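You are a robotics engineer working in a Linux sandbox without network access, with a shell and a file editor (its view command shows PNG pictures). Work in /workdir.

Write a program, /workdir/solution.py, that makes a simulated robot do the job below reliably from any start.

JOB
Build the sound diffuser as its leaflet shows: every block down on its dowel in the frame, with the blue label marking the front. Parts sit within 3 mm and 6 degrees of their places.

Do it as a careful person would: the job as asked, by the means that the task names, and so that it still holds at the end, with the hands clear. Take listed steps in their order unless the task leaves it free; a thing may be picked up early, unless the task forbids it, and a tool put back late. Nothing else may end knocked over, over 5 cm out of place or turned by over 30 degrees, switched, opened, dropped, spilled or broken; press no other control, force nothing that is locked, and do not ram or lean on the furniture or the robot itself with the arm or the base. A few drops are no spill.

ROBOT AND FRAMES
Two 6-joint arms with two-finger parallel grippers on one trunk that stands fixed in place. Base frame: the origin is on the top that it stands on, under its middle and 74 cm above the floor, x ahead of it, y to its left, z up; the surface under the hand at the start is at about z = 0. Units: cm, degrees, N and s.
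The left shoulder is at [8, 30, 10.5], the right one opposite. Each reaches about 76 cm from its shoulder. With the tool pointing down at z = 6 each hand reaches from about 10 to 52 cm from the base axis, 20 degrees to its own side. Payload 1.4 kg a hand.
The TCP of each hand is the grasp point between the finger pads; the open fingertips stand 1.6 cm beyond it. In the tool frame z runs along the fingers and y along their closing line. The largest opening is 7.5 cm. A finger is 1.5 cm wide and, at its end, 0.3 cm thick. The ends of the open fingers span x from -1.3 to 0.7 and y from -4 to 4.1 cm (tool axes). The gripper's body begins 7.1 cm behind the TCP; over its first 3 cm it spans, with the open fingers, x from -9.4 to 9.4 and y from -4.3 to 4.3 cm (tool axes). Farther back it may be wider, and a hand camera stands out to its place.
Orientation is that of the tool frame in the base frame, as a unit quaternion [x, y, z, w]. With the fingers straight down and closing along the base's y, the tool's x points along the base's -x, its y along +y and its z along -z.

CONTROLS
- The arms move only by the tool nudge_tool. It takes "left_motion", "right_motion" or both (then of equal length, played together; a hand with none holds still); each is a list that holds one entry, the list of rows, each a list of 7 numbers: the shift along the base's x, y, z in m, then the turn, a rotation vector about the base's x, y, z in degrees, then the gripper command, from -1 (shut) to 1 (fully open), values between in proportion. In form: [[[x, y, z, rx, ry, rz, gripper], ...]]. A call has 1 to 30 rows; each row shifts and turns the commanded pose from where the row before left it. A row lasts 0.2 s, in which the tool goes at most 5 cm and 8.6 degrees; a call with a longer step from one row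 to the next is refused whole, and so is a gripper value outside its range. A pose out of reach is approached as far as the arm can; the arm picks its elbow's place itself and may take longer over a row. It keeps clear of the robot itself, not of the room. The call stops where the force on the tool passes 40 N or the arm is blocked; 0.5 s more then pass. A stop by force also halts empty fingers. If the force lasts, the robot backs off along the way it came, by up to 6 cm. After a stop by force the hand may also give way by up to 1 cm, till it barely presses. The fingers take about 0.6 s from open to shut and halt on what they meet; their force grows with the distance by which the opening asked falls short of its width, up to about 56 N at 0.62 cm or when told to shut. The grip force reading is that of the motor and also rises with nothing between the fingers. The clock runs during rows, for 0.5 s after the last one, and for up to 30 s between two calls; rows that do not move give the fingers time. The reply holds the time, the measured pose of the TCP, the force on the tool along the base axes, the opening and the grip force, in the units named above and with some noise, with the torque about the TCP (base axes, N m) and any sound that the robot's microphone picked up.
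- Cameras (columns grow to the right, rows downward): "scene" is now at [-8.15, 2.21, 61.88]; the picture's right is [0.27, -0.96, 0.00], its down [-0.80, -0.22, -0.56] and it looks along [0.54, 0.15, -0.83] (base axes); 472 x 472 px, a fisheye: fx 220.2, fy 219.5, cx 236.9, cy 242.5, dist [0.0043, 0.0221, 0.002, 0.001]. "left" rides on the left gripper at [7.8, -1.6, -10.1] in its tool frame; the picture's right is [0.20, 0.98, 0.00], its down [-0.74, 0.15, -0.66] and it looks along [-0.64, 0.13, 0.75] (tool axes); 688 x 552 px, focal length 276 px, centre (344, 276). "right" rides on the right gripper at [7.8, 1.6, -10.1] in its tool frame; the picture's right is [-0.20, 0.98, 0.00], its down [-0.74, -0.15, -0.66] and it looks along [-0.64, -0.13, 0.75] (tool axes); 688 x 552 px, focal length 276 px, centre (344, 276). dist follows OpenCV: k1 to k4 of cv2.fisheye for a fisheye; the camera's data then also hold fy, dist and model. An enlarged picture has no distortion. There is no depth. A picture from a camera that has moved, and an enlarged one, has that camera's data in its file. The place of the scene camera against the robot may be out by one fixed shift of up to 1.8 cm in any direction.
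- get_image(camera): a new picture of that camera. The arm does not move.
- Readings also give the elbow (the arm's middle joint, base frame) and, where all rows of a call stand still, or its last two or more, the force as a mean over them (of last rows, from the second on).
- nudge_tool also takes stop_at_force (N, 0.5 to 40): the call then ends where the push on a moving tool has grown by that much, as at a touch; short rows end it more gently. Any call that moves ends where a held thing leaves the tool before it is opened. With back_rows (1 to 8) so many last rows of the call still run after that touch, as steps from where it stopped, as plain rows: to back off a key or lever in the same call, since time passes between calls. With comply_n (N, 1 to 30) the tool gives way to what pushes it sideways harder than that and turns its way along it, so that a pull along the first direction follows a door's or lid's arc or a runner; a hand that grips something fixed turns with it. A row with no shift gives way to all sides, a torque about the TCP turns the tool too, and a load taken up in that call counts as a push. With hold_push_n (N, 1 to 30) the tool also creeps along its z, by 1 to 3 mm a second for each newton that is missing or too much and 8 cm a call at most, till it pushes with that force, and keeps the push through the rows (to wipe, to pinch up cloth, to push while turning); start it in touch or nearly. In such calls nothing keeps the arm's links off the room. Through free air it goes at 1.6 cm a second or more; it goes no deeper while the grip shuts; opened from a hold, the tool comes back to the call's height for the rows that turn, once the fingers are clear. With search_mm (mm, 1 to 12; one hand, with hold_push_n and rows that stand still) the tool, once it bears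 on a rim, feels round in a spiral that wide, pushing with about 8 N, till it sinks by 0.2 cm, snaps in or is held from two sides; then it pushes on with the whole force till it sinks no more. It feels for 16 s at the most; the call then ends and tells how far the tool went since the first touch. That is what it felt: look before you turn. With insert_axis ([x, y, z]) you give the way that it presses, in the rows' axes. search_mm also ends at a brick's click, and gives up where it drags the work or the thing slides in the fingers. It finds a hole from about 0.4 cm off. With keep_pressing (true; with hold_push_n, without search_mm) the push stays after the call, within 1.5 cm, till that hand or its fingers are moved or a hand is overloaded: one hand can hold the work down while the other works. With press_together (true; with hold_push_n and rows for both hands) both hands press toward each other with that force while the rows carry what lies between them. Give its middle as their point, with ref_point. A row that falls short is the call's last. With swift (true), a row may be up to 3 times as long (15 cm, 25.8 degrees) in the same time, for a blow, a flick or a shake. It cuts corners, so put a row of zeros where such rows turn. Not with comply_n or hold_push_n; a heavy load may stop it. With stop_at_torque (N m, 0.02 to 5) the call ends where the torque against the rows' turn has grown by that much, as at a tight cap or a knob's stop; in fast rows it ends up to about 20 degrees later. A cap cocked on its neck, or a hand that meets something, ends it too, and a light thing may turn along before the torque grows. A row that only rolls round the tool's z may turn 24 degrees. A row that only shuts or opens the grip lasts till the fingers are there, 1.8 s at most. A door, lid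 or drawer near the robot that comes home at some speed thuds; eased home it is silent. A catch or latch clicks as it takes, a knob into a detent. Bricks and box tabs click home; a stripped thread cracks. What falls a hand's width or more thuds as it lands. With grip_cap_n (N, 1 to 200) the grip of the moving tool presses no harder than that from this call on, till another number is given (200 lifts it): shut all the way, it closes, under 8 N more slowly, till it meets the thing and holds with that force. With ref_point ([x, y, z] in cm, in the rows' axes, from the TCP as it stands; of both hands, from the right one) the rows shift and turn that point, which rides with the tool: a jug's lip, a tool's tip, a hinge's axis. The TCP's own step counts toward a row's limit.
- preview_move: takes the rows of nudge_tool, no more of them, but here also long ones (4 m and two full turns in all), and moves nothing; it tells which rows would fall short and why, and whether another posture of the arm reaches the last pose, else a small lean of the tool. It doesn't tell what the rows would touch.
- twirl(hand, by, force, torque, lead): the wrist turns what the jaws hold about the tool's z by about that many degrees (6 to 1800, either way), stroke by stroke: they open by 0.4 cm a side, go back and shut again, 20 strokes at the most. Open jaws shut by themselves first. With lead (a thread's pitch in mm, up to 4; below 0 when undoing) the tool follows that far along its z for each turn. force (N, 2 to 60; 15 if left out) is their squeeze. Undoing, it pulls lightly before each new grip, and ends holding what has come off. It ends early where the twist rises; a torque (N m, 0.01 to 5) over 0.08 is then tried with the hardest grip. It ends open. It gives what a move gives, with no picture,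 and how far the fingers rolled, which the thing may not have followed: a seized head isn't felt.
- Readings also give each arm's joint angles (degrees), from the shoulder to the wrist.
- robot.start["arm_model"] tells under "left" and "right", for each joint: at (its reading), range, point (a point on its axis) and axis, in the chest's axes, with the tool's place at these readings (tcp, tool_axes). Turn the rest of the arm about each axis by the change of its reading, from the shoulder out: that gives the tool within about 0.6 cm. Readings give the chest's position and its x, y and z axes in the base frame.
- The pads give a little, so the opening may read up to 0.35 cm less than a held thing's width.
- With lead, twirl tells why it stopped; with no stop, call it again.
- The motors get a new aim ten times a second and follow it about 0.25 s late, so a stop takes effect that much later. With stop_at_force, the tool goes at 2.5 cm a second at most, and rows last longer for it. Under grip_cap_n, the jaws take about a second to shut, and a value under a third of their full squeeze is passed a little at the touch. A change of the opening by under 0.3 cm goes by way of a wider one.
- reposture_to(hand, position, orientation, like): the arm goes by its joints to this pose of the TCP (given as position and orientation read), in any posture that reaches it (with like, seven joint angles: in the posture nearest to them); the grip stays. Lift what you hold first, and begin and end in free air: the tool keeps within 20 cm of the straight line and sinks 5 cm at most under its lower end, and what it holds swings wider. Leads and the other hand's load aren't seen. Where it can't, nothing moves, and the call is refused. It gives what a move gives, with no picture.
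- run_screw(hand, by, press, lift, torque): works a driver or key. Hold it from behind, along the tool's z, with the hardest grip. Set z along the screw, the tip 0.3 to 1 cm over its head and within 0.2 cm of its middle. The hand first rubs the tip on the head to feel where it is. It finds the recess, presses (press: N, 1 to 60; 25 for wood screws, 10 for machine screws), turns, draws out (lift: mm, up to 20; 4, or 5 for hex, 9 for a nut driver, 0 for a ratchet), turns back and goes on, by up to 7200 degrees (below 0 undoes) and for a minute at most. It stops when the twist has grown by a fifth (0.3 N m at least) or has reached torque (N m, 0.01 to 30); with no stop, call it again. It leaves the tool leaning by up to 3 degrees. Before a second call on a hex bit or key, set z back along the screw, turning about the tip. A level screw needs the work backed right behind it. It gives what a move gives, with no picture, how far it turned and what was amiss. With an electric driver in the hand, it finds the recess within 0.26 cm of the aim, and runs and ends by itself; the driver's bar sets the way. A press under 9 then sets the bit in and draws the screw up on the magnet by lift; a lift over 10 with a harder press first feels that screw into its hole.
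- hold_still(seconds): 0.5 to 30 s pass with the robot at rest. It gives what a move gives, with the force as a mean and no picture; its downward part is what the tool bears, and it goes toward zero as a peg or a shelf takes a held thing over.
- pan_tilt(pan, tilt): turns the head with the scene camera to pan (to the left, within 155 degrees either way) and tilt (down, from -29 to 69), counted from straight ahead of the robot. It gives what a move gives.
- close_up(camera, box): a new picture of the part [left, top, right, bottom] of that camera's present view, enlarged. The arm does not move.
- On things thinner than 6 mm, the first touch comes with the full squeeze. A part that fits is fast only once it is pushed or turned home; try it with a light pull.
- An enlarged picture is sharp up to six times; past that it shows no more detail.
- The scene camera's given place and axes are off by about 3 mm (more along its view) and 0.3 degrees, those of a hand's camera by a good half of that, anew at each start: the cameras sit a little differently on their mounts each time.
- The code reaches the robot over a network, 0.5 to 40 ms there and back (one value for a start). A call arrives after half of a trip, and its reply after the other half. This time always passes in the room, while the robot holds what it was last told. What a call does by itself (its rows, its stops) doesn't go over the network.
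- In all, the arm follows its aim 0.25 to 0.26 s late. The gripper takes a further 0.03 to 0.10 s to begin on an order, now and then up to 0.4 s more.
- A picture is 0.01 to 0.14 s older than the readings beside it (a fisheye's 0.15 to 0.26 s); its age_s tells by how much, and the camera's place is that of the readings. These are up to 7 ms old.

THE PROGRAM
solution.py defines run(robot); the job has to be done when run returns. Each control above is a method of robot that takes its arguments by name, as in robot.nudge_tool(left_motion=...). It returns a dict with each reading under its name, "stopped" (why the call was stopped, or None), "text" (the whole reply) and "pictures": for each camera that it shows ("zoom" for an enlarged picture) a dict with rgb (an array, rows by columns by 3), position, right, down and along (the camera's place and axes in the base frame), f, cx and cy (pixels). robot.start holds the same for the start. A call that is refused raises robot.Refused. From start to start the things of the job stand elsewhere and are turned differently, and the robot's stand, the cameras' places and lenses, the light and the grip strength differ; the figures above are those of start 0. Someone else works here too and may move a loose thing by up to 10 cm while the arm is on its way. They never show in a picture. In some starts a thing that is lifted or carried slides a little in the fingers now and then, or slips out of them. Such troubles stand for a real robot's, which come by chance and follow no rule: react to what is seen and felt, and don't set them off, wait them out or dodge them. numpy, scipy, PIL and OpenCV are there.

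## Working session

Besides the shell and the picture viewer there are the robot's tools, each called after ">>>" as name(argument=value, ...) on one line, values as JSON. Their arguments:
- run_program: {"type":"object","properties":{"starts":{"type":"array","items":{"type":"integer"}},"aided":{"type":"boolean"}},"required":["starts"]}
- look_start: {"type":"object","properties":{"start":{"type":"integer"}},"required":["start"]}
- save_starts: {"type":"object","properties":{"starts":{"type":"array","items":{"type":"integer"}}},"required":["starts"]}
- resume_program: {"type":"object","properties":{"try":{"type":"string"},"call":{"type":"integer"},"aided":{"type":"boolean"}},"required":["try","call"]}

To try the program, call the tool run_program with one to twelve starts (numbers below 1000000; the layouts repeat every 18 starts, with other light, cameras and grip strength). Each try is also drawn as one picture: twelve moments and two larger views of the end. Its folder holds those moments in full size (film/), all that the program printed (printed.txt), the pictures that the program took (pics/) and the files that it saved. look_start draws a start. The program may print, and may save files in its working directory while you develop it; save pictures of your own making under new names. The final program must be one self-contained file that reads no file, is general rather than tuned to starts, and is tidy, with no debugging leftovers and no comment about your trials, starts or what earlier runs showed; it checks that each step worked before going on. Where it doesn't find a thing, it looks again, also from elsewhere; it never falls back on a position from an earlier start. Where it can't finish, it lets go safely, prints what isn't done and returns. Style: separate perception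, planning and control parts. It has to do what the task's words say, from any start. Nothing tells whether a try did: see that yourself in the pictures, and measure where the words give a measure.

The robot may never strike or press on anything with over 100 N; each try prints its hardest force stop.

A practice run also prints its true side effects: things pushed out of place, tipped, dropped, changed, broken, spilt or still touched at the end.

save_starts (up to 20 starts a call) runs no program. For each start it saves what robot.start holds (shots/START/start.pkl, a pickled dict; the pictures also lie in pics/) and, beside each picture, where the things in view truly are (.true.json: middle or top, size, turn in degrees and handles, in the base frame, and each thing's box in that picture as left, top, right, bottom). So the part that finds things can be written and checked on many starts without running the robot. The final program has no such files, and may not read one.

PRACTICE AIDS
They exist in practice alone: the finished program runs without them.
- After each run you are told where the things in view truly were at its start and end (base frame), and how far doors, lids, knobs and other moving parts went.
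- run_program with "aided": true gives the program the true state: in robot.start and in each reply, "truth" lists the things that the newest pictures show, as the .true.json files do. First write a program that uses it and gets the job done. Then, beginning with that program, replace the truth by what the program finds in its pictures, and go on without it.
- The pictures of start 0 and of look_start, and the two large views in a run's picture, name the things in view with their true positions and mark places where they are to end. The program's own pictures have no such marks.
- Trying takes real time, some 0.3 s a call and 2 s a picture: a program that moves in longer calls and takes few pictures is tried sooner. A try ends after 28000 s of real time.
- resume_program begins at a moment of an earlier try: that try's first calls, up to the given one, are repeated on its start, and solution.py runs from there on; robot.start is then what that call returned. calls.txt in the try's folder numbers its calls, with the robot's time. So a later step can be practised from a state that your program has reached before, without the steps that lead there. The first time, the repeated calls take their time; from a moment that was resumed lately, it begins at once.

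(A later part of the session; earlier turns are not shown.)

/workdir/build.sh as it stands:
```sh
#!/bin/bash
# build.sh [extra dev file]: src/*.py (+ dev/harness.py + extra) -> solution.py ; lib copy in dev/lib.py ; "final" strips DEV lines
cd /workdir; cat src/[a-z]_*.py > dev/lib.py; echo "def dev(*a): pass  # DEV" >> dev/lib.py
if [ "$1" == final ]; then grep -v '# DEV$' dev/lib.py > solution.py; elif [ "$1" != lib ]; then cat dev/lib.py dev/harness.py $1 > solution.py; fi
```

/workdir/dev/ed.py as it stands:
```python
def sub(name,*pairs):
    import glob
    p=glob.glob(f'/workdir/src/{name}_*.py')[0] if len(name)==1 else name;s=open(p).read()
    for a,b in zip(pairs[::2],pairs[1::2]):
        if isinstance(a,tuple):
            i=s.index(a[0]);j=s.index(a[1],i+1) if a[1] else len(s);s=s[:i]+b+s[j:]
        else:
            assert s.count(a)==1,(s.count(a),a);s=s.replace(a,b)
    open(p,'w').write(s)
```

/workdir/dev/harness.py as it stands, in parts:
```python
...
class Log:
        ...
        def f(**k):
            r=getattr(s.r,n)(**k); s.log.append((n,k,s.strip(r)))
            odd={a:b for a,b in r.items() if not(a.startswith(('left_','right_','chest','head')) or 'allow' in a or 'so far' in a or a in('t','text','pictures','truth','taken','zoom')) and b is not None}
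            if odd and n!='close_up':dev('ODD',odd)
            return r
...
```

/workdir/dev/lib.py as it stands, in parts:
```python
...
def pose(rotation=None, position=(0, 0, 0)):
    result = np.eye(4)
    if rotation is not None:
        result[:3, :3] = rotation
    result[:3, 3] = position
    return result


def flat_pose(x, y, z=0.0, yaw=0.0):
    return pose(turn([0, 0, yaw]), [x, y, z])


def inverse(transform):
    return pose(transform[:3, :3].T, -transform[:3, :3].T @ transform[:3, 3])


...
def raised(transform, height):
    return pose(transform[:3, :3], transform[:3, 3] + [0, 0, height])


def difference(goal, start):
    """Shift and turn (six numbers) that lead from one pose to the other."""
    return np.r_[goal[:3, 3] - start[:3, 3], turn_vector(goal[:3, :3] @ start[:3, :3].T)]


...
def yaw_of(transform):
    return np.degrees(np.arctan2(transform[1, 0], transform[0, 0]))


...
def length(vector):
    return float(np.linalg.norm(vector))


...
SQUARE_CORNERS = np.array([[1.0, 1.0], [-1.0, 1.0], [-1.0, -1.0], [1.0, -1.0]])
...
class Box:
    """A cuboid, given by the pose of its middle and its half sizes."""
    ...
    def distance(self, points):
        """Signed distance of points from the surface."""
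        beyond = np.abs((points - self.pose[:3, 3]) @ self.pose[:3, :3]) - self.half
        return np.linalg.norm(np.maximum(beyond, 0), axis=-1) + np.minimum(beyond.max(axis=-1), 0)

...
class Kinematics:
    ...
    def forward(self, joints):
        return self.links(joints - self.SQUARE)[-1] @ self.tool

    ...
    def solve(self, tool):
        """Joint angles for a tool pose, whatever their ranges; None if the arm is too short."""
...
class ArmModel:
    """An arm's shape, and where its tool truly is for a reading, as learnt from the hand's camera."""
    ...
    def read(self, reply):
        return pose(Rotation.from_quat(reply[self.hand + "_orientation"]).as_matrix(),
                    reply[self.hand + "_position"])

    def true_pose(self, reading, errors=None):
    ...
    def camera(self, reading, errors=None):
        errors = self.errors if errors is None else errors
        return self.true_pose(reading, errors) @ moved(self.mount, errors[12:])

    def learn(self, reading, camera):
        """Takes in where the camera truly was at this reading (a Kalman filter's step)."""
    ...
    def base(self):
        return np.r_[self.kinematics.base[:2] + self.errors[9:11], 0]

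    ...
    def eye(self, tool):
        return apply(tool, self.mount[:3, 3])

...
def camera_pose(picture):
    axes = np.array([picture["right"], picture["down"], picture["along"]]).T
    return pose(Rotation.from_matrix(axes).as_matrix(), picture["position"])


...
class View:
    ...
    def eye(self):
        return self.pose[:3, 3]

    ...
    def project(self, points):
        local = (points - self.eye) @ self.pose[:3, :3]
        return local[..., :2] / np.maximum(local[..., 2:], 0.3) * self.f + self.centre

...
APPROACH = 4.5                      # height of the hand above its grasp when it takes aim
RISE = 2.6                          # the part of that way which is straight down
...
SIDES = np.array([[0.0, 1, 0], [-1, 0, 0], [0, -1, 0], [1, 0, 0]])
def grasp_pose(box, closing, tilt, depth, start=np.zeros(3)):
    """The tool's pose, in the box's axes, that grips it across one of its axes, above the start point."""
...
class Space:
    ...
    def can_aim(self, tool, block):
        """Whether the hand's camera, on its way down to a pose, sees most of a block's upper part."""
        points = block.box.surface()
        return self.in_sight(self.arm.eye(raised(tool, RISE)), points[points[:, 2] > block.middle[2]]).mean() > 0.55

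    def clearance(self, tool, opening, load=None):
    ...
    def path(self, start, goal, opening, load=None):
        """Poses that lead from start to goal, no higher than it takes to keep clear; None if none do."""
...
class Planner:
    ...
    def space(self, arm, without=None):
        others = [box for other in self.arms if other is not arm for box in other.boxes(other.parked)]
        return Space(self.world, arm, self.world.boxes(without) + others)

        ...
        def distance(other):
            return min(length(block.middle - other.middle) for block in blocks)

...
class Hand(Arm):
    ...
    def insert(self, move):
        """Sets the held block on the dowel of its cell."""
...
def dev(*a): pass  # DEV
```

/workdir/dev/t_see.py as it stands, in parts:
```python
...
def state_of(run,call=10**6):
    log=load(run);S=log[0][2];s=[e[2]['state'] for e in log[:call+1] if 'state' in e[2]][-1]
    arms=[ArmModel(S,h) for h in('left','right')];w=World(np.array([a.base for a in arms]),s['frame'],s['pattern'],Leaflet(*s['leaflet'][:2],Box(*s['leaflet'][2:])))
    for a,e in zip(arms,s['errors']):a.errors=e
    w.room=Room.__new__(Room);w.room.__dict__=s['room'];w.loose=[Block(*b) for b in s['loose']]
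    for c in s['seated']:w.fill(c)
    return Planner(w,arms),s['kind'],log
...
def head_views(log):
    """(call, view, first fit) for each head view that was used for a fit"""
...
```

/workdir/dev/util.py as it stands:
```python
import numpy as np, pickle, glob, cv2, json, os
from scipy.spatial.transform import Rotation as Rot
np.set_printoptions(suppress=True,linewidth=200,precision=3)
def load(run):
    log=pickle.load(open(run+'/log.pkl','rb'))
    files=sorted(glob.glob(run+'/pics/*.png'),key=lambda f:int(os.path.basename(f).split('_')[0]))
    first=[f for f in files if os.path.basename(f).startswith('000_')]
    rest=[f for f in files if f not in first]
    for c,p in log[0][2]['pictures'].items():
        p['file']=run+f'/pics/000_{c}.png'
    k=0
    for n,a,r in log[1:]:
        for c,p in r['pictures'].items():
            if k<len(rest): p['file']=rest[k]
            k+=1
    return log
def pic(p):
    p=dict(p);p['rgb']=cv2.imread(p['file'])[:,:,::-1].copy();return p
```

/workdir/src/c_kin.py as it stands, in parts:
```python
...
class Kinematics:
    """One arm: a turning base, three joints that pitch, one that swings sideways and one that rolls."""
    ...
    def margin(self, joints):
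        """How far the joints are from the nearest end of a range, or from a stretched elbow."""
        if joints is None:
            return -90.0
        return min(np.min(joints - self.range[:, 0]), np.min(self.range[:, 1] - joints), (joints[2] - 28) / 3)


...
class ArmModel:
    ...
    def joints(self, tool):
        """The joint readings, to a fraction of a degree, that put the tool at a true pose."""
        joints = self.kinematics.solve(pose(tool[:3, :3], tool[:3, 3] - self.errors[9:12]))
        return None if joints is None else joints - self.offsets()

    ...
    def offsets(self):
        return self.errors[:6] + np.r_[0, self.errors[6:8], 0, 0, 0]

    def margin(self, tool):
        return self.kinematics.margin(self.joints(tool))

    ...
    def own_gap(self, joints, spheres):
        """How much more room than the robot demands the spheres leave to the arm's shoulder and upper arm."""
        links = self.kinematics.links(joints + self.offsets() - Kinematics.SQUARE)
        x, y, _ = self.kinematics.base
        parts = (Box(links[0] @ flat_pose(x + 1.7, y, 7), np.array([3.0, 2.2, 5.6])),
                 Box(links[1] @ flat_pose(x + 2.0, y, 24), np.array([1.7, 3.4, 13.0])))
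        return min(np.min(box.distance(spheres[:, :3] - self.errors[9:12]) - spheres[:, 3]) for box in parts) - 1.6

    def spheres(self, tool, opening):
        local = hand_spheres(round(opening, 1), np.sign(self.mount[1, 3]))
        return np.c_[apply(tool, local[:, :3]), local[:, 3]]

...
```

```bash
cd /workdir; PYTHONPATH=dev python3 - <<'E'
from ed import sub
sub('c',('    def own_gap(self','    def spheres(self'),'''    def own_gap(self, joints, spheres):
        """How much more room than the robot demands the spheres leave to the arm's foot, shoulder and upper arm."""
        links = self.kinematics.links(joints + self.offsets() - Kinematics.SQUARE)
        x, y, _ = self.kinematics.base
        parts = ((Box(flat_pose(x, y), np.array([3.6, 10.4, 6.0])), 0.6),
                 (Box(links[0] @ flat_pose(x + 1.7, y, 7), np.array([3.0, 2.2, 5.6])), 1.2),
                 (Box(links[1] @ flat_pose(x + 2.0, y, 24), np.array([1.7, 3.4, 13.0])), 1.5))
        return min(np.min(box.distance(spheres[:, :3] - self.errors[9:12]) - spheres[:, 3]) - room
                   for box, room in parts)

''')
E
./build.sh lib; sed -n '/def own_gap/,/def boxes/p' src/c_kin.py | tail -8; cat > /tmp/t11.py <<'E'
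import sys;sys.path.insert(0,'dev')
from t_see import *
for run,call in (('runs/018_start143',244),('runs/018_start125',219),('runs/017_start107',250)):
  P,k,log=state_of(run,call);a=P.arms[1];b=[b for b in P.world.loose if b.kind==0][0];print(run,b.middle-a.base,yaw_of(b.pose),a.errors)
  sp=P.space(a,b)
  side=max(SIDES,key=lambda s:(b.pose[:3,:3]@s)[1])
  for off in (0,1.1):
   for tilt in range(-56,-10,4):
    T=b.pose@grasp_pose(b.box,side,tilt,1.5,np.cross(side,[0,0,off]));o=[]
    for h in (0,RISE,APPROACH):
        t=raised(T,h);j=a.joints(t);o+=[a.margin(t),a.own_gap(j,a.spheres(t,5)),sp.clearance(t,5)]
    if run.endswith('143') or min(o[0],o[3])>0:print(off,tilt,np.round(o,1),a.joints(T).round(),sp.can_aim(T,b))
E
python3 /tmp/t11.py
```

```text
        return min(np.min(box.distance(spheres[:, :3] - self.errors[9:12]) - spheres[:, 3]) - room
                   for box, room in parts)

    def spheres(self, tool, opening):
        local = hand_spheres(round(opening, 1), np.sign(self.mount[1, 3]))
        return np.c_[apply(tool, local[:, :3]), local[:, 3]]

    def boxes(self, joints):
runs/018_start143 [6.79 2.5  1.4 ] -0.9785147820448548 [ 0.69  0.22  0.34  1.46  0.75 -3.75  0.12  0.03  0.03  0.11 -0.86  0.02  0.01 -0.05 -0.01]
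0 -56 [ 14.6  -0.4 -12.    9.   -0.4  -4.2   4.8  -0.4  -1.3] [  5.  32. 128.  73.  84.   7.] True
0 -52 [16.2 -0.5 -9.8 10.3 -0.5 -2.   5.9 -0.5 -1.4] [  5.  28. 130.  72.  84.   8.] True
0 -48 [17.7 -0.4 -7.6 11.6 -0.5 -1.4  7.  -0.5 -1.4] [  5.  24. 131.  70.  84.   8.] True
0 -44 [19.2 -0.5 -5.4 12.7 -0.6 -1.8  8.  -0.5 -1.5] [  5.  20. 133.  69.  85.   9.] True
0 -40 [20.6 -0.9 -3.1 13.9 -0.9 -2.7  9.  -0.7 -2.2] [  5.  15. 135.  67.  85.   9.] True
0 -36 [21.9 -1.4 -4.1 15.  -1.2 -3.6 10.  -0.9 -2.8] [  6.  11. 137.  66.  85.  10.] True
0 -32 [23.1 -1.9 -5.6 16.  -1.6 -4.7 10.9 -1.2 -3.6] [  6.   6. 139.  65.  85.  10.] True
0 -28 [24.2 -2.4 -7.1 16.9 -1.9 -5.7 11.8 -1.4 -4.3] [  6.   1. 140.  64.  86.  11.] True
0 -24 [25.1 -2.9 -8.6 17.8 -2.3 -6.8 12.6 -1.7 -5.1] [  7.  -3. 142.  63.  86.  11.] True
0 -20 [25.9 -3.3 -9.8 18.5 -2.6 -7.8 13.4 -2.  -5.9] [  7.  -8. 144.  62.  86.  12.] True
0 -16 [26.6 -3.3 -9.9 19.1 -2.9 -8.7 14.  -2.2 -6.6] [  8. -13. 146.  61.  87.  13.] True
0 -12 [27.1 -3.2 -9.5 19.7 -3.1 -9.2 14.6 -2.4 -7.3] [  8. -19. 147.  61.  87.  14.] True
1.1 -56 [ 13.1   0.7 -12.    7.7   0.7  -4.2   3.7   0.6  -1.1] [  4.  34. 125.  75.  84.   7.] True
1.1 -52 [14.8  0.6 -9.8  9.2  0.6 -2.   4.9  0.5 -1.1] [  4.  30. 127.  73.  84.   8.] True
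1.1 -48 [16.5  0.6 -7.6 10.6  0.4 -1.1  6.2  0.3 -0.9] [  5.  26. 129.  71.  85.   8.] True
1.1 -44 [18.2  0.3 -5.4 11.9  0.1 -1.   7.4  0.1 -0.2] [  5.  21. 130.  70.  85.   8.] True
1.1 -40 [19.7 -0.1 -3.1 13.3 -0.2 -0.5  8.6 -0.1 -0.2] [  5.  17. 132.  68.  85.   9.] True
1.1 -36 [21.2 -0.6 -1.7 14.6 -0.5 -1.4  9.8 -0.3 -0.9] [  5.  13. 134.  67.  85.   9.] True
1.1 -32 [22.7 -1.  -3.1 15.8 -0.8 -2.5 10.9 -0.5 -1.6] [  5.   8. 136.  65.  85.  10.] True
1.1 -28 [24.  -1.5 -4.6 16.9 -1.2 -3.5 12.  -0.8 -2.4] [  6.   4. 138.  64.  86.  10.] True
1.1 -24 [25.2 -2.1 -6.2 18.  -1.6 -4.7 13.  -1.1 -3.2] [  6.  -1. 140.  63.  86.  11.] True
1.1 -20 [26.3 -2.6 -7.8 19.  -1.9 -5.8 14.  -1.4 -4.1] [  7.  -6. 142.  62.  86.  12.] True
1.1 -16 [27.3 -3.1 -9.2 19.9 -2.3 -7.  14.8 -1.7 -5. ] [  7. -11. 144.  61.  87.  12.] True
1.1 -12 [ 28.1  -3.3 -10.   20.7  -2.7  -8.1  15.7  -2.   -5.9] [  8. -16. 145.  60.  87.  13.] True
runs/018_start125 [7.23 2.62 1.39] -0.9385275727894646 [ 0.61  0.34 -0.07  1.66  0.98 -3.83  0.08 -0.02  0.05  1.36  0.85  0.09 -0.13  0.08  0.  ]
0 -56 [ 14.4   0.  -12.    8.9   0.   -4.2   4.7   0.   -1.5] [  5.  33. 127.  74.  84.   7.] True
0 -52 [16.   0.  -9.9 10.2 -0.  -2.1  5.9 -0.  -1.5] [  5.  29. 129.  72.  84.   8.] True
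0 -48 [17.6  0.  -7.7 11.5 -0.  -1.5  7.  -0.  -1.2] [  5.  25. 131.  70.  84.   8.] True
0 -44 [19.2 -0.1 -5.4 12.8 -0.3 -1.3  8.2 -0.2 -0.7] [  5.  20. 133.  69.  84.   9.] True
0 -40 [20.6 -0.6 -3.1 14.  -0.6 -1.7  9.3 -0.4 -1.3] [  6.  16. 134.  67.  84.   9.] True
0 -36 [22.  -1.  -3.  15.2 -0.9 -2.7 10.3 -0.7 -2. ] [  6.  12. 136.  66.  85.  10.] True
0 -32 [23.3 -1.5 -4.5 16.3 -1.2 -3.7 11.3 -0.9 -2.7] [  6.   7. 138.  65.  85.  10.] True
0 -28 [24.5 -2.  -6.  17.4 -1.6 -4.8 12.3 -1.2 -3.5] [  6.   2. 140.  63.  85.  11.] True
0 -24 [25.6 -2.5 -7.5 18.3 -2.  -5.9 13.2 -1.4 -4.3] [  7.  -2. 142.  62.  86.  12.] True
0 -20 [26.5 -3.  -8.9 19.1 -2.3 -6.9 14.  -1.7 -5.1] [  7.  -7. 144.  61.  86.  12.] True
0 -16 [27.3 -3.2 -9.7 19.9 -2.6 -7.9 14.8 -2.  -5.9] [  8. -12. 145.  61.  86.  13.] True
0 -12 [27.9 -3.1 -9.4 20.5 -2.9 -8.6 15.5 -2.2 -6.6] [  9. -17. 147.  60.  87.  14.] True
1.1 -56 [ 12.9   1.1 -12.    7.6   1.1  -4.2   3.5   0.9  -1.6] [  5.  35. 124.  75.  84.   7.] True
1.1 -52 [14.6  1.1 -9.9  9.1  0.9 -2.1  4.9  0.7 -1.5] [  5.  30. 126.  73.  84.   8.] True
1.1 -48 [16.4  1.  -7.7 10.5  0.7 -1.5  6.2  0.6 -1.2] [  5.  26. 128.  72.  84.   8.] True
1.1 -44 [18.1  0.6 -5.4 12.   0.4 -1.3  7.5  0.4 -0.5] [  5.  22. 130.  70.  84.   9.] True
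1.1 -40 [19.8  0.2 -3.1 13.4  0.1 -0.8  8.8  0.2  0.4] [  5.  18. 132.  68.  85.   9.] True
1.1 -36 [21.3 -0.2 -1.3 14.8 -0.2 -0.5 10.  -0.  -0. ] [  5.  14. 134.  67.  85.  10.] True
1.1 -32 [22.9 -0.7 -2.  16.1 -0.5 -1.5 11.2 -0.3 -0.8] [  6.   9. 135.  65.  85.  10.] True
1.1 -28 [24.3 -1.2 -3.5 17.3 -0.9 -2.6 12.4 -0.5 -1.5] [  6.   5. 137.  64.  85.  11.] True
1.1 -24 [25.6 -1.7 -5.1 18.5 -1.2 -3.7 13.5 -0.8 -2.4] [  6.   0. 139.  62.  86.  11.] True
1.1 -20 [26.8 -2.2 -6.7 19.6 -1.6 -4.9 14.6 -1.1 -3.3] [  7.  -5. 141.  61.  86.  12.] True
1.1 -16 [27.9 -2.8 -8.3 20.6 -2.  -6.1 15.5 -1.4 -4.2] [  7. -10. 143.  60.  87.  12.] True
1.1 -12 [28.8 -3.2 -9.5 21.5 -2.4 -7.2 16.5 -1.7 -5.1] [  8. -14. 145.  59.  87.  13.] True
runs/017_start107 [6.87 2.4  1.4 ] -1.575005161590638 [ 0.34  0.2   0.09  1.78  0.73 -3.51  0.13 -0.01  0.06  1.15 -0.75  0.07 -0.03  0.05 -0.02]
0 -56 [ 15.   -0.4 -12.    9.4  -0.4  -4.2   5.2  -0.4  -2.1] [  4.  33. 128.  73.  84.   7.] True
0 -52 [16.5 -0.4 -9.8 10.7 -0.4 -2.3  6.3 -0.4 -2.2] [  4.  28. 130.  71.  84.   7.] True
0 -48 [18.1 -0.4 -7.6 11.9 -0.4 -2.2  7.4 -0.4 -2. ] [  5.  24. 132.  70.  84.   8.] True
0 -44 [19.6 -0.4 -5.4 13.1 -0.6 -2.2  8.4 -0.5 -2. ] [  5.  20. 133.  68.  85.   8.] True
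0 -40 [21.  -0.9 -3.1 14.3 -0.9 -2.6  9.5 -0.7 -2.1] [  5.  15. 135.  67.  85.   9.] True
0 -36 [22.3 -1.3 -4.  15.4 -1.2 -3.6 10.4 -0.9 -2.8] [  5.  11. 137.  66.  85.   9.] True
0 -32 [23.5 -1.8 -5.5 16.4 -1.5 -4.6 11.4 -1.2 -3.5] [  6.   6. 139.  65.  85.  10.] True
0 -28 [24.6 -2.3 -7.  17.4 -1.9 -5.7 12.3 -1.4 -4.3] [  6.   2. 141.  63.  86.  10.] True
0 -24 [25.6 -2.8 -8.5 18.2 -2.2 -6.7 13.1 -1.7 -5.1] [  6.  -3. 142.  62.  86.  11.] True
0 -20 [26.4 -3.3 -9.8 19.  -2.6 -7.8 13.8 -2.  -5.9] [  7.  -8. 144.  62.  86.  12.] True
0 -16 [ 27.1  -3.3 -10.   19.6  -2.9  -8.7  14.5  -2.2  -6.6] [  7. -13. 146.  61.  87.  12.] True
0 -12 [27.4 -3.2 -9.6 20.2 -3.1 -9.3 15.1 -2.4 -7.3] [  8. -18. 148.  60.  87.  13.] True
1.1 -56 [ 13.5   0.7 -12.    8.1   0.7  -4.2   4.    0.7  -2.1] [  4.  34. 125.  75.  84.   7.] True
1.1 -52 [15.2  0.7 -9.8  9.5  0.6 -2.2  5.3  0.5 -2.1] [  4.  30. 127.  73.  84.   7.] True
1.1 -48 [16.9  0.7 -7.6 11.   0.4 -2.1  6.5  0.4 -2.1] [  4.  26. 129.  71.  85.   8.] True
1.1 -44 [18.5  0.3 -5.4 12.3  0.2 -2.1  7.8  0.2 -2.1] [  4.  22. 131.  69.  85.   8.] True
1.1 -40 [20.1 -0.1 -3.1 13.7 -0.1 -2.   9.  -0.  -2. ] [  5.  17. 132.  68.  85.   9.] True
1.1 -36 [21.6 -0.5 -2.3 15.  -0.5 -2.  10.2 -0.3 -2. ] [  5.  13. 134.  66.  85.   9.] True
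1.1 -32 [23.1 -1.  -3.  16.2 -0.8 -2.4 11.3 -0.5 -2. ] [  5.   8. 136.  65.  86.   9.] True
1.1 -28 [24.4 -1.5 -4.5 17.4 -1.2 -3.5 12.4 -0.8 -2.3] [  5.   4. 138.  64.  86.  10.] True
1.1 -24 [25.7 -2.  -6.1 18.5 -1.5 -4.6 13.4 -1.1 -3.2] [  6.  -1. 140.  62.  86.  11.] True
1.1 -20 [26.8 -2.6 -7.7 19.5 -1.9 -5.8 14.4 -1.4 -4.1] [  6.  -6. 142.  61.  86.  11.] True
1.1 -16 [27.7 -3.1 -9.2 20.4 -2.3 -7.  15.3 -1.7 -5. ] [  7. -10. 144.  60.  87.  12.] True
1.1 -12 [ 28.6  -3.3 -10.   21.2  -2.7  -8.1  16.2  -2.   -5.9] [  7. -15. 146.  59.  87.  13.] True
```

```bash
cd /workdir; cat dev/util.py | head -30; ls shots | head -40 | tr '\n' ' '; ls shots/0 shots/0/pics; head -c 400 shots/0/pics/000_scene.true.json; cat > /tmp/t12.py <<'E'
import sys,glob,json;sys.path.insert(0,'dev')
from t_see import *
def truth(run):
    n=int(run.split('start')[1])%18;t=json.load(open(f'shots/{n}/pics/000_scene.true.json'));return t
if __name__=='__main__':
 for run in sorted(glob.glob('runs/01[78]_*')):
  P,k,log=state_of(run,90);t=truth(run);t=t if isinstance(t,list) else t['things'];f=[x for x in t if 'frame' in x['name']][0]
  s=P.world.frame[:2,3]-f['middle'][:2]
  print(run[5:],s,*[a.errors[9:11]-s for a in P.arms],*[a.errors[:9].round(1) for a in P.arms])
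E
python3 /tmp/t12.py
```

```text
import numpy as np, pickle, glob, cv2, json, os
from scipy.spatial.transform import Rotation as Rot
np.set_printoptions(suppress=True,linewidth=200,precision=3)
def load(run):
    log=pickle.load(open(run+'/log.pkl','rb'))
    files=sorted(glob.glob(run+'/pics/*.png'),key=lambda f:int(os.path.basename(f).split('_')[0]))
    first=[f for f in files if os.path.basename(f).startswith('000_')]
    rest=[f for f in files if f not in first]
    for c,p in log[0][2]['pictures'].items():
        p['file']=run+f'/pics/000_{c}.png'
    k=0
    for n,a,r in log[1:]:
        for c,p in r['pictures'].items():
            if k<len(rest): p['file']=rest[k]
            k+=1
    return log
def pic(p):
    p=dict(p);p['rgb']=cv2.imread(p['file'])[:,:,::-1].copy();return p
0 1 10 11 12 13 14 15 16 17 2 3 4 5 6 7 8 9 shots/0:
pics
start.pkl

shots/0/pics:
000_left.json
000_left.png
000_left.true.json
000_right.json
000_right.png
000_right.true.json
000_scene.json
000_scene.png
000_scene.true.json
{"time_s": 0.0, "things": [{"name": "diffuser frame", "centre": [38.4, 19.6, 1.3], "size": [22.1, 19.1, 2.5], "yaw": -94.0, "tilt": 0, "foot_top_z": [0.0, 2.5], "box": [183, 198, 261, 256]}, {"name": "diffuser block", "centre": [46.2, 36.4, 3.4], "size": [3.8, 3.8, 6.8], "yaw": -77.0, "tilt": 0, "foot_top_z": [0.0, 6.8], "box": [180, 187, 194, 207]}, {"name": "diffuser block", "centre": [21.8, 53.Traceback (most recent call last):
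  File "/tmp/t12.py", line 8, in <module>
    s=P.world.frame[:2,3]-f['middle'][:2]
                          ~^^^^^^^^^^
KeyError: 'middle'
```

```bash
cd /workdir; sed -i "s/f\['middle'\]/f['centre']/" /tmp/t12.py; python3 /tmp/t12.py
```

```text
017_start102 [ 1.13 -0.01] [-1.26  0.03] [-0.42  0.04] [ 0.2 -0.2 -0.4 -2.1  0.8  0.7 -0.  -0.1 -0. ] [-0.5  0.5  0.  -0.4 -1.2 -1.6  0.1 -0.   0. ]
017_start103 [-0.54 -0.03] [ 0.69 -0.36] [-1.12  0.14] [ 0.1  0.2  0.4  1.5  1.1 -1.6  0.   0.1  0. ] [ 0.1 -0.1 -0.  -2.1  0.4 -0.5 -0.   0.1  0.3]
017_start105 [-0.82  0.65] [ 1.56 -0.28] [-0.54 -0.15] [-0.7  0.5  0.7  4.3  0.5 -0.7  0.2  0.1  0.2] [ 1.2 -0.  -0.1 -1.9  1.4 -0.5 -0.  -0.   0. ]
017_start107 [ 0.6  -1.32] [-1.43  0.34] [0.55 0.57] [ 1.1  0.  -0.3 -2.5  2.   0.9 -0.  -0.   0. ] [ 0.3  0.2  0.1  1.8  0.7 -3.5  0.1 -0.   0.1]
017_start108 [0.41 0.34] [-0.84 -0.52] [-0.61 -0.11] [-0.1 -0.2 -0.1 -1.4  1.8  0.3  0.  -0.  -0. ] [ 0.   0.   0.1 -0.8  0.5  2.1  0.   0.1  0.2]
017_start109 [ 0.97 -0.2 ] [ 0.15 -0.41] [ 0.22 -0.13] [-0.6  0.4 -0.4  1.9  1.3  1.   0.1 -0.1  0.1] [-0.5  0.4  0.3  1.1 -0.5  2.2  0.1  0.   0.1]
017_start110 [-0.74 -0.59] [-0.22  0.15] [ 0.44 -0.03] [ 0.4  0.   0.1 -1.1  0.1 -0.3  0.   0.   0. ] [ 0.   0.3  0.6  0.3 -0.6 -0.9  0.   0.1  0. ]
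017_start112 [ 0.26 -0.7 ] [-1.18  0.2 ] [-0.72  0.47] [ 0.8  0.  -0.2 -2.5  0.9 -0.7 -0.  -0.  -0. ] [ 0.6  0.1  0.1 -1.3  2.4 -1.3  0.   0.   0. ]
017_start115 [0.57 0.29] [ 0.53 -0.13] [-0.05  0.22] [-1.3  0.6  0.   2.3 -0.9  0.6  0.2 -0.   0. ] [ 0.5  0.3  0.2 -0.2  1.3 -3.2  0.1  0.   0. ]
017_start116 [-0.76 -0.27] [-0.49 -0.01] [ 0.7 -0.1] [ 0.2 -0.5  0.2 -1.2  0.7 -0.3 -0.   0.   0.1] [-0.3  0.3  0.8  1.7 -0.7  1.3  0.   0.2  0.2]
017_start118 [-0.52  0.72] [ 0.33 -0.5 ] [-1.56 -0.2 ] [-0.5 -0.   0.3  1.3  2.   1.   0.   0.1  0. ] [ 0.6  0.1 -0.3 -2.9  1.7  3.   0.  -0.  -0.1]
017_start120 [-0.67 -1.03] [-1.2   0.46] [-0.31  0.11] [ 0.7 -0.1 -0.3 -2.6  0.8  1.2 -0.  -0.1 -0.1] [-0.5 -0.   0.4 -0.4 -0.9 -1.5  0.   0.1  0.1]
018_start111 [ 0.7  -0.44] [ 0.73 -0.33] [0.34 0.66] [-0.1  0.7 -0.1  2.4  1.   0.2  0.2 -0.   0. ] [ 0.5  0.3  0.4  1.2  2.9 -2.2  0.1  0.1  0.1]
018_start113 [-0.81 -0.37] [ 0.77 -0.02] [1.01 0.05] [-0.2 -0.   0.2  1.9  0.1  1.2  0.   0.   0. ] [ 1.1 -0.1  0.6  2.1  3.6  1.8  0.   0.1  0.1]
018_start114 [0.26 0.13] [-0.52  0.33] [-0.37 -0.2 ] [ 0.3 -0.  -0.2 -1.1 -1.5 -2.2  0.  -0.  -0. ] [-0.8  0.3  0.4  0.9  0.3  2.1  0.1  0.1  0.1]
018_start117 [ 0.41 -0.16] [-1.41  0.13] [-0.88 -0.45] [ 0.1 -0.2 -0.3 -3.  -0.6 -0.3  0.  -0.1 -0. ] [-0.1  0.1 -0.1 -1.5 -1.1  1.3  0.1  0.   0.1]
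018_start119 [0.61 0.83] [ 0.47 -0.41] [-0.2   0.07] [-1.6  0.2  0.2  2.9  0.   2.5  0.1  0.   0.1] [ 0.4  0.4  0.1  0.1  1.4 -0.6  0.   0.   0.1]
018_start122 [-0.99  0.07] [1.13 0.33] [ 0.81 -0.21] [-0.3  0.4  0.3  2.8 -1.4 -0.1  0.1  0.   0.1] [-0.5  0.2  0.6  2.1 -1.2  0.2  0.1  0.1  0.1]
018_start125 [0.68 0.68] [-1.41 -0.52] [0.68 0.16] [ 0.1 -0.3 -0.1 -2.3  2.1  0.4  0.  -0.   0.1] [ 0.6  0.3 -0.1  1.7  1.  -3.8  0.1 -0.   0.1]
018_start128 [-0.19  0.69] [-0.34 -0.07] [ 0.3  -0.12] [ 0.  -0.1  0.3 -1.2 -0.  -0.9 -0.   0.1  0. ] [-0.   0.2  0.4  0.6 -0.6 -0.8  0.1  0.1  0. ]
018_start133 [ 0.45 -0.21] [0.7  0.17] [-0.08  0.31] [-0.8  0.3  0.2  2.6 -1.2  0.8  0.1  0.   0.1] [ 0.4  0.1  0.   0.4  1.3 -3.2  0.   0.   0. ]
018_start138 [-0.71 -0.8 ] [-1.08  0.39] [-0.07  0.05] [ 0.8 -0.4 -0.3 -2.1  0.8  1.  -0.  -0.1 -0. ] [-0.4  0.   0.5 -0.3 -1.2 -1.  -0.1  0.1  0.1]
018_start143 [-0.99 -0.96] [-0.85  0.16] [1.11 0.1 ] [ 1.2  0.4 -0.1 -2.9  2.   1.5  0.1 -0.  -0.1] [ 0.7  0.2  0.3  1.5  0.7 -3.7  0.1  0.   0. ]
018_start156 [-0.7 -0.2] [-1.15  0.16] [ 0.04 -0.24] [ 0.1 -0.2 -0.3 -2.3  0.6  0.7  0.  -0.1 -0. ] [ 0.1  0.1  0.4 -0.4 -1.  -1.1  0.1  0.1  0. ]
```

```bash
cd /workdir; cat > /tmp/t13.py <<'E'
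import sys,glob,re,pickle;sys.path.insert(0,'dev');sys.path.insert(0,'/tmp')
from t_see import *
from t12 import truth
DATA=[]
for run in sorted(glob.glob('runs/01[78]_*')):
  P,k,log=state_of(run,90);f=[x for x in truth(run)['things'] if 'frame' in x['name']][0];s=P.world.frame[:2,3]-f['centre'][:2]
  d={'left':([],[]),'right':([],[])}
  for line in open(run+'/dev.txt'):
    w=line.split()
    if len(w)>2 and w[1] in('cal','aim'):
        n,kw,r=log[int(w[0])];h=kw['camera'];p=list(r['pictures'].values())[0];F=r['fits'][0]
        if F['support']>.6 and (w[1]=='cal' or float(w[2])>.6):d[h][w[1]=='aim'].append((camera_pose(p),F['cam'],F['guess'],F['pose']))
  DATA.append((run,log[0][2],s,d))
pickle.dump(DATA,open('/tmp/caldata.pkl','wb'))
E
python3 /tmp/t13.py; cat > /tmp/t14.py <<'E'
import sys,pickle;sys.path.insert(0,'dev')
from lib import *
np.set_printoptions(suppress=True,precision=2,linewidth=200)
DATA=pickle.load(open('/tmp/caldata.pkl','rb'))
def ev(name,prep,verbose=False):
    E=[];S=[];C=[]
    for run,st,s,d in DATA:
        for h in d:
            a=ArmModel(st,h);prep(a,st)
            for cp,cam,g,p in d[h][0]:a.learn(cp@inverse(a.mount),g@inverse(p)@cam)
            for cp,cam,g,p in d[h][0]:C.append(difference(a.camera(cp@inverse(a.mount)),g@inverse(p)@cam))
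            S.append(a.errors[9:11]-s);e=[]
            for cp,cam,g,p in d[h][1]:
                x=(a.camera(cp@inverse(a.mount))@inverse(cam)@p-g)[:3,3];e.append(np.r_[x,length(g[:3,3]-a.base)])
            E+=e
            if verbose and int(run.split('start')[1])%18==17:print(run,h,a.errors[:9],S[-1],np.array(e)[:,:3].mean(0) if e else 0)
    E=np.array(E);n=np.linalg.norm(E[:,:2],axis=1)
    print(name,'aim med',np.median(n).round(3),'p90',np.percentile(n,90).round(2),'near',np.median(n[E[:,3]<18]).round(2),'z',np.median(abs(E[:,2])).round(2),'shift rms',np.sqrt(np.mean(np.square(S),0)),'cal',np.sqrt(np.mean(np.square(C),0)))
def pseudo(sig,spread,poses):
    def prep(a,st):
        sp=a.SPREAD.copy();sp[:6]=spread;a.doubt=np.diag(sp**2)
        for T in poses(a,st):
            H=np.array([(a.true_pose(T,step)-a.true_pose(T))[:3,3] for step in .01*np.eye(15)]).T/.01;H[:,6:]=0
            G=a.doubt@H.T@np.linalg.inv(H@a.doubt@H.T+sig**2*np.eye(3));a.doubt=a.doubt-G@H@a.doubt
    return prep
if __name__=='__main__':
  ev('now',lambda a,st:0,True)
  for sig in(.2,.5):
    for sp in ([1.2,1.2,1.2,1.5,1.5,1.5],[2,2,3,4,2,2]):ev(f'pseudo {sig} {sp}',pseudo(sig,sp,lambda a,st:[a.read(st)]))
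E
python3 /tmp/t14.py
```

```text
runs/017_start107 left [ 1.06  0.01 -0.25 -2.48  2.04  0.87 -0.01 -0.    0.05] [-1.43  0.34] [ 0.03  0.11 -0.2 ]
runs/017_start107 right [ 0.34  0.2   0.09  1.78  0.73 -3.51  0.13 -0.01  0.06] [0.55 0.57] [ 0.08  0.01 -0.05]
runs/018_start125 left [ 0.06 -0.27 -0.13 -2.28  2.08  0.42  0.   -0.01  0.06] [-1.41 -0.52] [-0.15 -0.02 -0.2 ]
runs/018_start125 right [ 0.61  0.34 -0.07  1.66  0.98 -3.83  0.08 -0.02  0.05] [0.68 0.16] [ 0.01 -0.11 -0.09]
runs/018_start143 left [ 1.19  0.4  -0.11 -2.89  2.02  1.46  0.09 -0.03 -0.08] [-0.85  0.16] [ 0.46  0.1  -0.33]
runs/018_start143 right [ 0.69  0.22  0.34  1.46  0.75 -3.75  0.12  0.03  0.03] [1.11 0.1 ] [ 0.05 -0.05  0.12]
now aim med 0.306 p90 0.59 near 0.33 z 0.16 shift rms [0.82 0.29] cal [0.07 0.07 0.04 0.2  0.15 0.15]
pseudo 0.2 [1.2, 1.2, 1.2, 1.5, 1.5, 1.5] aim med 0.327 p90 0.78 near 0.6 z 0.26 shift rms [0.6  0.29] cal [0.07 0.07 0.05 0.21 0.18 0.15]
pseudo 0.2 [2, 2, 3, 4, 2, 2] aim med 0.385 p90 0.89 near 0.61 z 0.3 shift rms [0.5  0.38] cal [0.07 0.07 0.06 0.2  0.16 0.15]
pseudo 0.5 [1.2, 1.2, 1.2, 1.5, 1.5, 1.5] aim med 0.285 p90 0.59 near 0.41 z 0.2 shift rms [0.74 0.21] cal [0.07 0.07 0.04 0.2  0.16 0.15]
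pseudo 0.5 [2, 2, 3, 4, 2, 2] aim med 0.292 p90 0.71 near 0.41 z 0.25 shift rms [0.61 0.25] cal [0.07 0.07 0.04 0.19 0.15 0.15]
```

```bash
cd /workdir; cat > /tmp/t15.py <<'E'
import sys;sys.path.insert(0,'dev');sys.path.insert(0,'/tmp')
from t_see import *
from t12 import truth
ims=[]
for run in ('runs/018_start143','runs/018_start125'):
  P,k,log=state_of(run,90);f=[x for x in truth(run)['things'] if 'frame' in x['name']][0];s=P.world.frame[:2,3]-f['centre'][:2]
  i,mk,F=[x for x in head_views(log) if x[0]<25][-1];v=mk()
  fr=[g for g in log[i][2]['fits'] if len(g['boxes'])==1][0];v.pose=fr['cam']
  row=[]
  for a in P.arms:
    c=v.project(a.base+[3,0,2]);x0,y0=(c-110).astype(int);im=cv2.warpAffine(v.rgb[:,:,::-1].copy(),np.float32([[3,0,-3*x0],[0,3,-3*y0]]),(660,600),flags=cv2.INTER_CUBIC);im=(255*(im/255.)**.6).astype(np.uint8)
    for b,col in((a.base,(0,255,0)),(np.r_[a.kinematics.base[:2]+s,0],(0,0,255))):
        u=(v.project(b+np.c_[SQUARE_CORNERS*[3.6,10],np.zeros(4)])-[x0,y0])*3;cv2.polylines(im,[u.astype(np.int32)],True,col)
    row.append(im);r=log[100][2] if 'left_position' in log[100][2] else log[0][2]
    print(a.kinematics.forward(np.array(r[a.hand+'_joint angles'])[Kinematics.JOINTS])[:3,3]-r[a.hand+'_position'])
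  ims.append(np.hstack(row))
cv2.imwrite('v/a.png',np.vstack(ims))
E
python3 /tmp/t15.py
```

```text
[-0.02 -0.01 -0.02]
[ 0.    0.01 -0.02]
[ 0.03 -0.    0.01]
[0.04 0.02 0.03]
```

View /workdir/v/a.png

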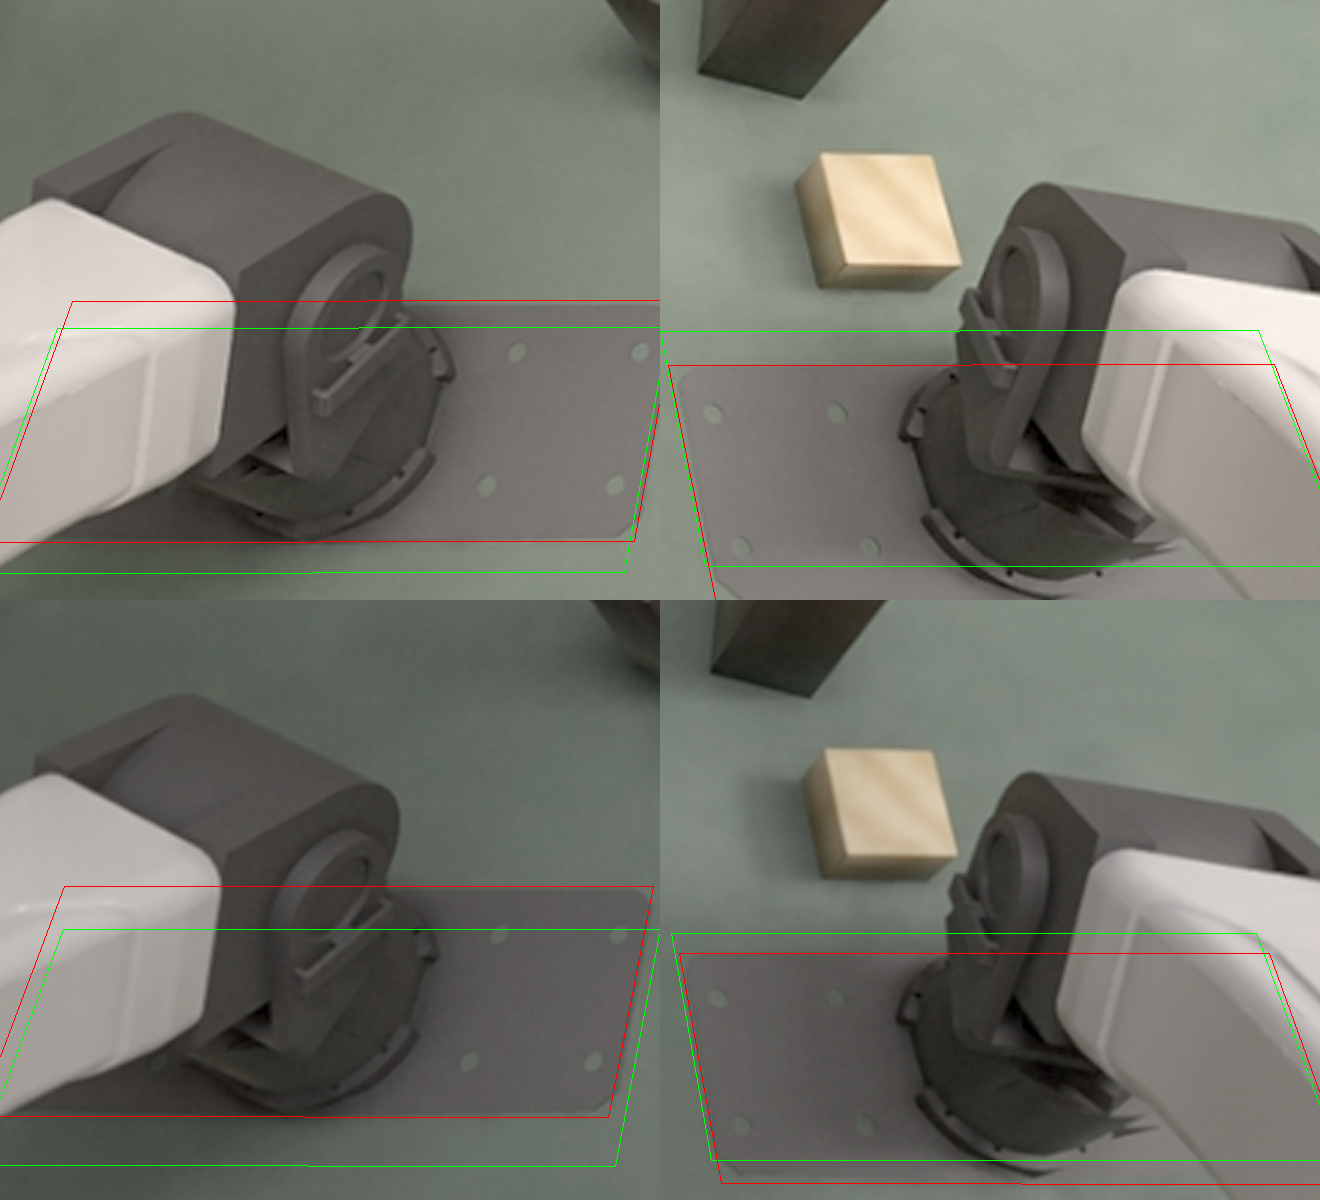

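```bash
cd /workdir; cat > /tmp/t16.py <<'E'
import sys;sys.path.insert(0,'/tmp')
from t14 import *
A=[]
for run,st,s,d in DATA:
    r=[]
    for h in d:
        a=ArmModel(st,h)
        for cp,cam,g,p in d[h][0]:a.learn(cp@inverse(a.mount),g@inverse(p)@cam)
        T=a.read(st);Ts=[cp@inverse(a.mount) for cp,*_ in d[h][0]]
        r.append(np.r_[(a.true_pose(T)-T)[:2,3]-s,np.mean([(a.true_pose(T)-T)[:2,3] for T in Ts],0)-s])
    A.append(r)
A=np.array(A);print('single',A.mean((0,1)),A.std((0,1)),'both',A.mean(1).std(0),abs(A.mean(1)).max(0))
old=ArmModel.true_pose
for k in (.5,1):
  def tp(self,reading,errors=None):
    errors=self.errors if errors is None else errors
    T=old(self,reading,errors);e=errors.copy();e[3:6]=0;T2=old(self,reading,e);T[:3,3]+=k*(T2-T)[:3,3];return T
  ArmModel.true_pose=tp;ev(f'about tcp {k}',lambda a,st:0)
  def tp(self,reading,errors=None):
    errors=self.errors if errors is None else errors
    T=old(self,reading,errors);h=np.radians(self.kinematics.solve(reading)[0]);T[:2,3]+=k*.45*errors[3]*np.array([np.cos(h),np.sin(h)]);return T
  ArmModel.true_pose=tp;ev(f'radial {k}',lambda a,st:0)
E
python3 /tmp/t16.py
```

```text
single [-0.18  0.01 -0.08 -0.02] [0.25 0.19 0.3  0.63] both [0.18 0.13 0.2  0.46] [0.53 0.34 0.47 1.22]
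about tcp 0.5 aim med 0.317 p90 0.7 near 0.39 z 0.16 shift rms [0.59 0.24] cal [0.07 0.08 0.05 0.2  0.15 0.15]
radial 0.5 aim med 0.387 p90 0.68 near 0.43 z 0.16 shift rms [0.58 0.38] cal [0.07 0.07 0.04 0.2  0.15 0.15]
about tcp 1 aim med 0.376 p90 0.87 near 0.51 z 0.19 shift rms [0.46 0.29] cal [0.07 0.08 0.06 0.21 0.15 0.15]
radial 1 aim med 0.524 p90 1.05 near 0.6 z 0.16 shift rms [0.39 0.53] cal [0.07 0.07 0.04 0.2  0.15 0.15]
```

```bash
cd /workdir; grep -h ODD runs/017_*/dev.txt runs/018_*/dev.txt | grep -v "robot's body" | cut -c1-220 | head; grep -n "bases\|\.base\b\|pedestal" src/*.py | grep -v "^src/c_kin" | cut -c1-190; python3 - <<'E'
import pickle
l=pickle.load(open('/workdir/runs/018_start125/log.pkl','rb'));print(l[-1][2]['text'][-300:]);print([e for e in l if e[0]=='nudge_tool'][-1][2]['text'][-300:])
E
cat dev/t_plan2.py
```

```text
664 ODD {'stopped': 'stopped in row 9 (left hand): the held thing left the tool; the commanded pose is now the measured one', 'stopped in row 9 (left hand)': 'the held thing left the tool; the commanded pose is now the m
899 ODD {'stopped': 'stopped in row 10 (left hand): the held thing left the tool; the commanded pose is now the measured one', 'stopped in row 10 (left hand)': 'the held thing left the tool; the commanded pose is now the
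926 ODD {'stopped': 'stopped in row 18 (left hand): the held thing left the tool; the commanded pose is now the measured one', 'stopped in row 18 (left hand)': 'the held thing left the tool; the commanded pose is now the
463 ODD {'stopped': 'stopped in row 7 (left hand): the held thing left the tool; the commanded pose is now the measured one', 'stopped in row 7 (left hand)': 'the held thing left the tool; the commanded pose is now the m
45 ODD {'stopped': 'stopped in row 22 (left hand): the held thing left the tool; the commanded pose is now the measured one', 'stopped in row 22 (left hand)': 'the held thing left the tool; the commanded pose is now the 
715 ODD {'stopped': 'stopped in row 7 (left hand): the held thing left the tool; the commanded pose is now the measured one', 'stopped in row 7 (left hand)': 'the held thing left the tool; the commanded pose is now the m
743 ODD {'right hand out of reach, approached as far as the arm can': 'row 12 (row 12: the arm would meet the other arm; short by 0.3 cm and 0.0 degrees)'}
760 ODD {'stopped': 'stopped in row 21 (left hand): the held thing left the tool; the commanded pose is now the measured one', 'stopped in row 21 (left hand)': 'the held thing left the tool; the commanded pose is now the
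93 ODD {'stopped': 'stopped in row 21 (left hand): the held thing left the tool; the commanded pose is now the measured one', 'stopped in row 21 (left hand)': 'the held thing left the tool; the commanded pose is now the 
847 ODD {'stopped': 'stopped in row 12 (left hand): the held thing left the tool; the commanded pose is now the measured one', 'heard': 'thud', 'stopped in row 12 (left hand)': 'the held thing left the tool; the commande
src/b_kit.py:145:    bases: np.ndarray                               # of the arms
src/d_see.py:372:    def __init__(self, view, bases):
src/d_see.py:376:        around_arms = ((bases[:, None, :2] + [22, 12] * SQUARE_CORNERS - GRID_CORNER) / GRID_STEP).astype(np.int32)
src/d_see.py:402:    to_bases = np.linalg.norm(points[:, None] - world.bases, axis=2).min(axis=1)
src/d_see.py:403:    points = points[world.in_work_area(points) & (points[:, 0] > 6) & (to_bases > 7)]
src/e_plan.py:150:            gaps += [self.box_gap(box) - 0.3, box.corners()[:, 2].min(), box.gap([self.arm.pedestal()])]
src/e_plan.py:170:        offset = (tool[:3, 3] - self.arm.base) * [1, 1, 0]
src/e_plan.py:309:        points = points[(points[:, 0] > 8) & (np.abs(np.linalg.norm(points - arm.base, axis=1) - 31) < 14)]
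src/e_plan.py:364:        out = unit((block.middle - move.arm.base) * [1, 1, 0])
src/e_plan.py:374:        for near in (None, self.world.bases.mean(axis=0) + [18, 0, 0]):
src/e_plan.py:386:        handy = [move for move in lying if move.target[:2, 2] @ unit(move.arm.base - move.target[:3, 3])[:2] > 0.3]
src/e_plan.py:397:            off_reach = [abs(length(block.middle + part * way * along - arm.base) - 30) for part in (0, 1)]
src/e_plan.py:448:            space = Space(self.world, arm, self.world.boxes() + [other.pedestal() for other in self.arms])
src/e_plan.py:451:                tool = tool_pose(arm.base + turn([0, 0, heading]) @ [reach, 0, height], heading, tilt)
src/h_job.py:80:        world.room = Room(view, world.bases)
src/h_job.py:138:        self.world = World(np.array([arm.base for arm in arms]))
4.54 times; it has an f, cx and cy of its own
_force: 0.0
right_joint angles: [-11.4, -44.4, 0.0, 93.3, 6.2, 92.5, -1.5]
right_elbow: [-10.1, -26.71, 29.4]
right joints allow a turn about the tool's z of: [100.0, -90.0]
chest position: [0.01, 0.01, 10.5]
chest axes: [[1.0, 0.0, 0.0], [0.0, 1.0, 0.0], [0.0, 0.0, 1.0]]
head pan, tilt: [0.0, 55.0]
import sys;sys.path.insert(0,'dev')
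from t_plan import *
from multiprocessing import Pool
cv2.setNumThreads(1)
def one(run):
    try:
        p,kind,log=state_of(run,70);w=p.world;S=log[0][2]
    except Exception:w,S=world_of(run)
    if not w.pattern:w.pattern={(i,3-j):'corb'.index(c) for j,row in enumerate('rcbob/obcrc/borcr/crobo'.split('/')) for i,c in enumerate(row)}
    import io,contextlib
    f=io.StringIO()
    with contextlib.redirect_stdout(f):simulate(w,S)
    return run+' '+' '.join(x for x in f.getvalue().split() if '>>' in x or '!' in x or '/' not in x or int(x.split('/')[-1])>6)
for o in Pool(2).imap(one,sys.argv[1:]):print(o)
```

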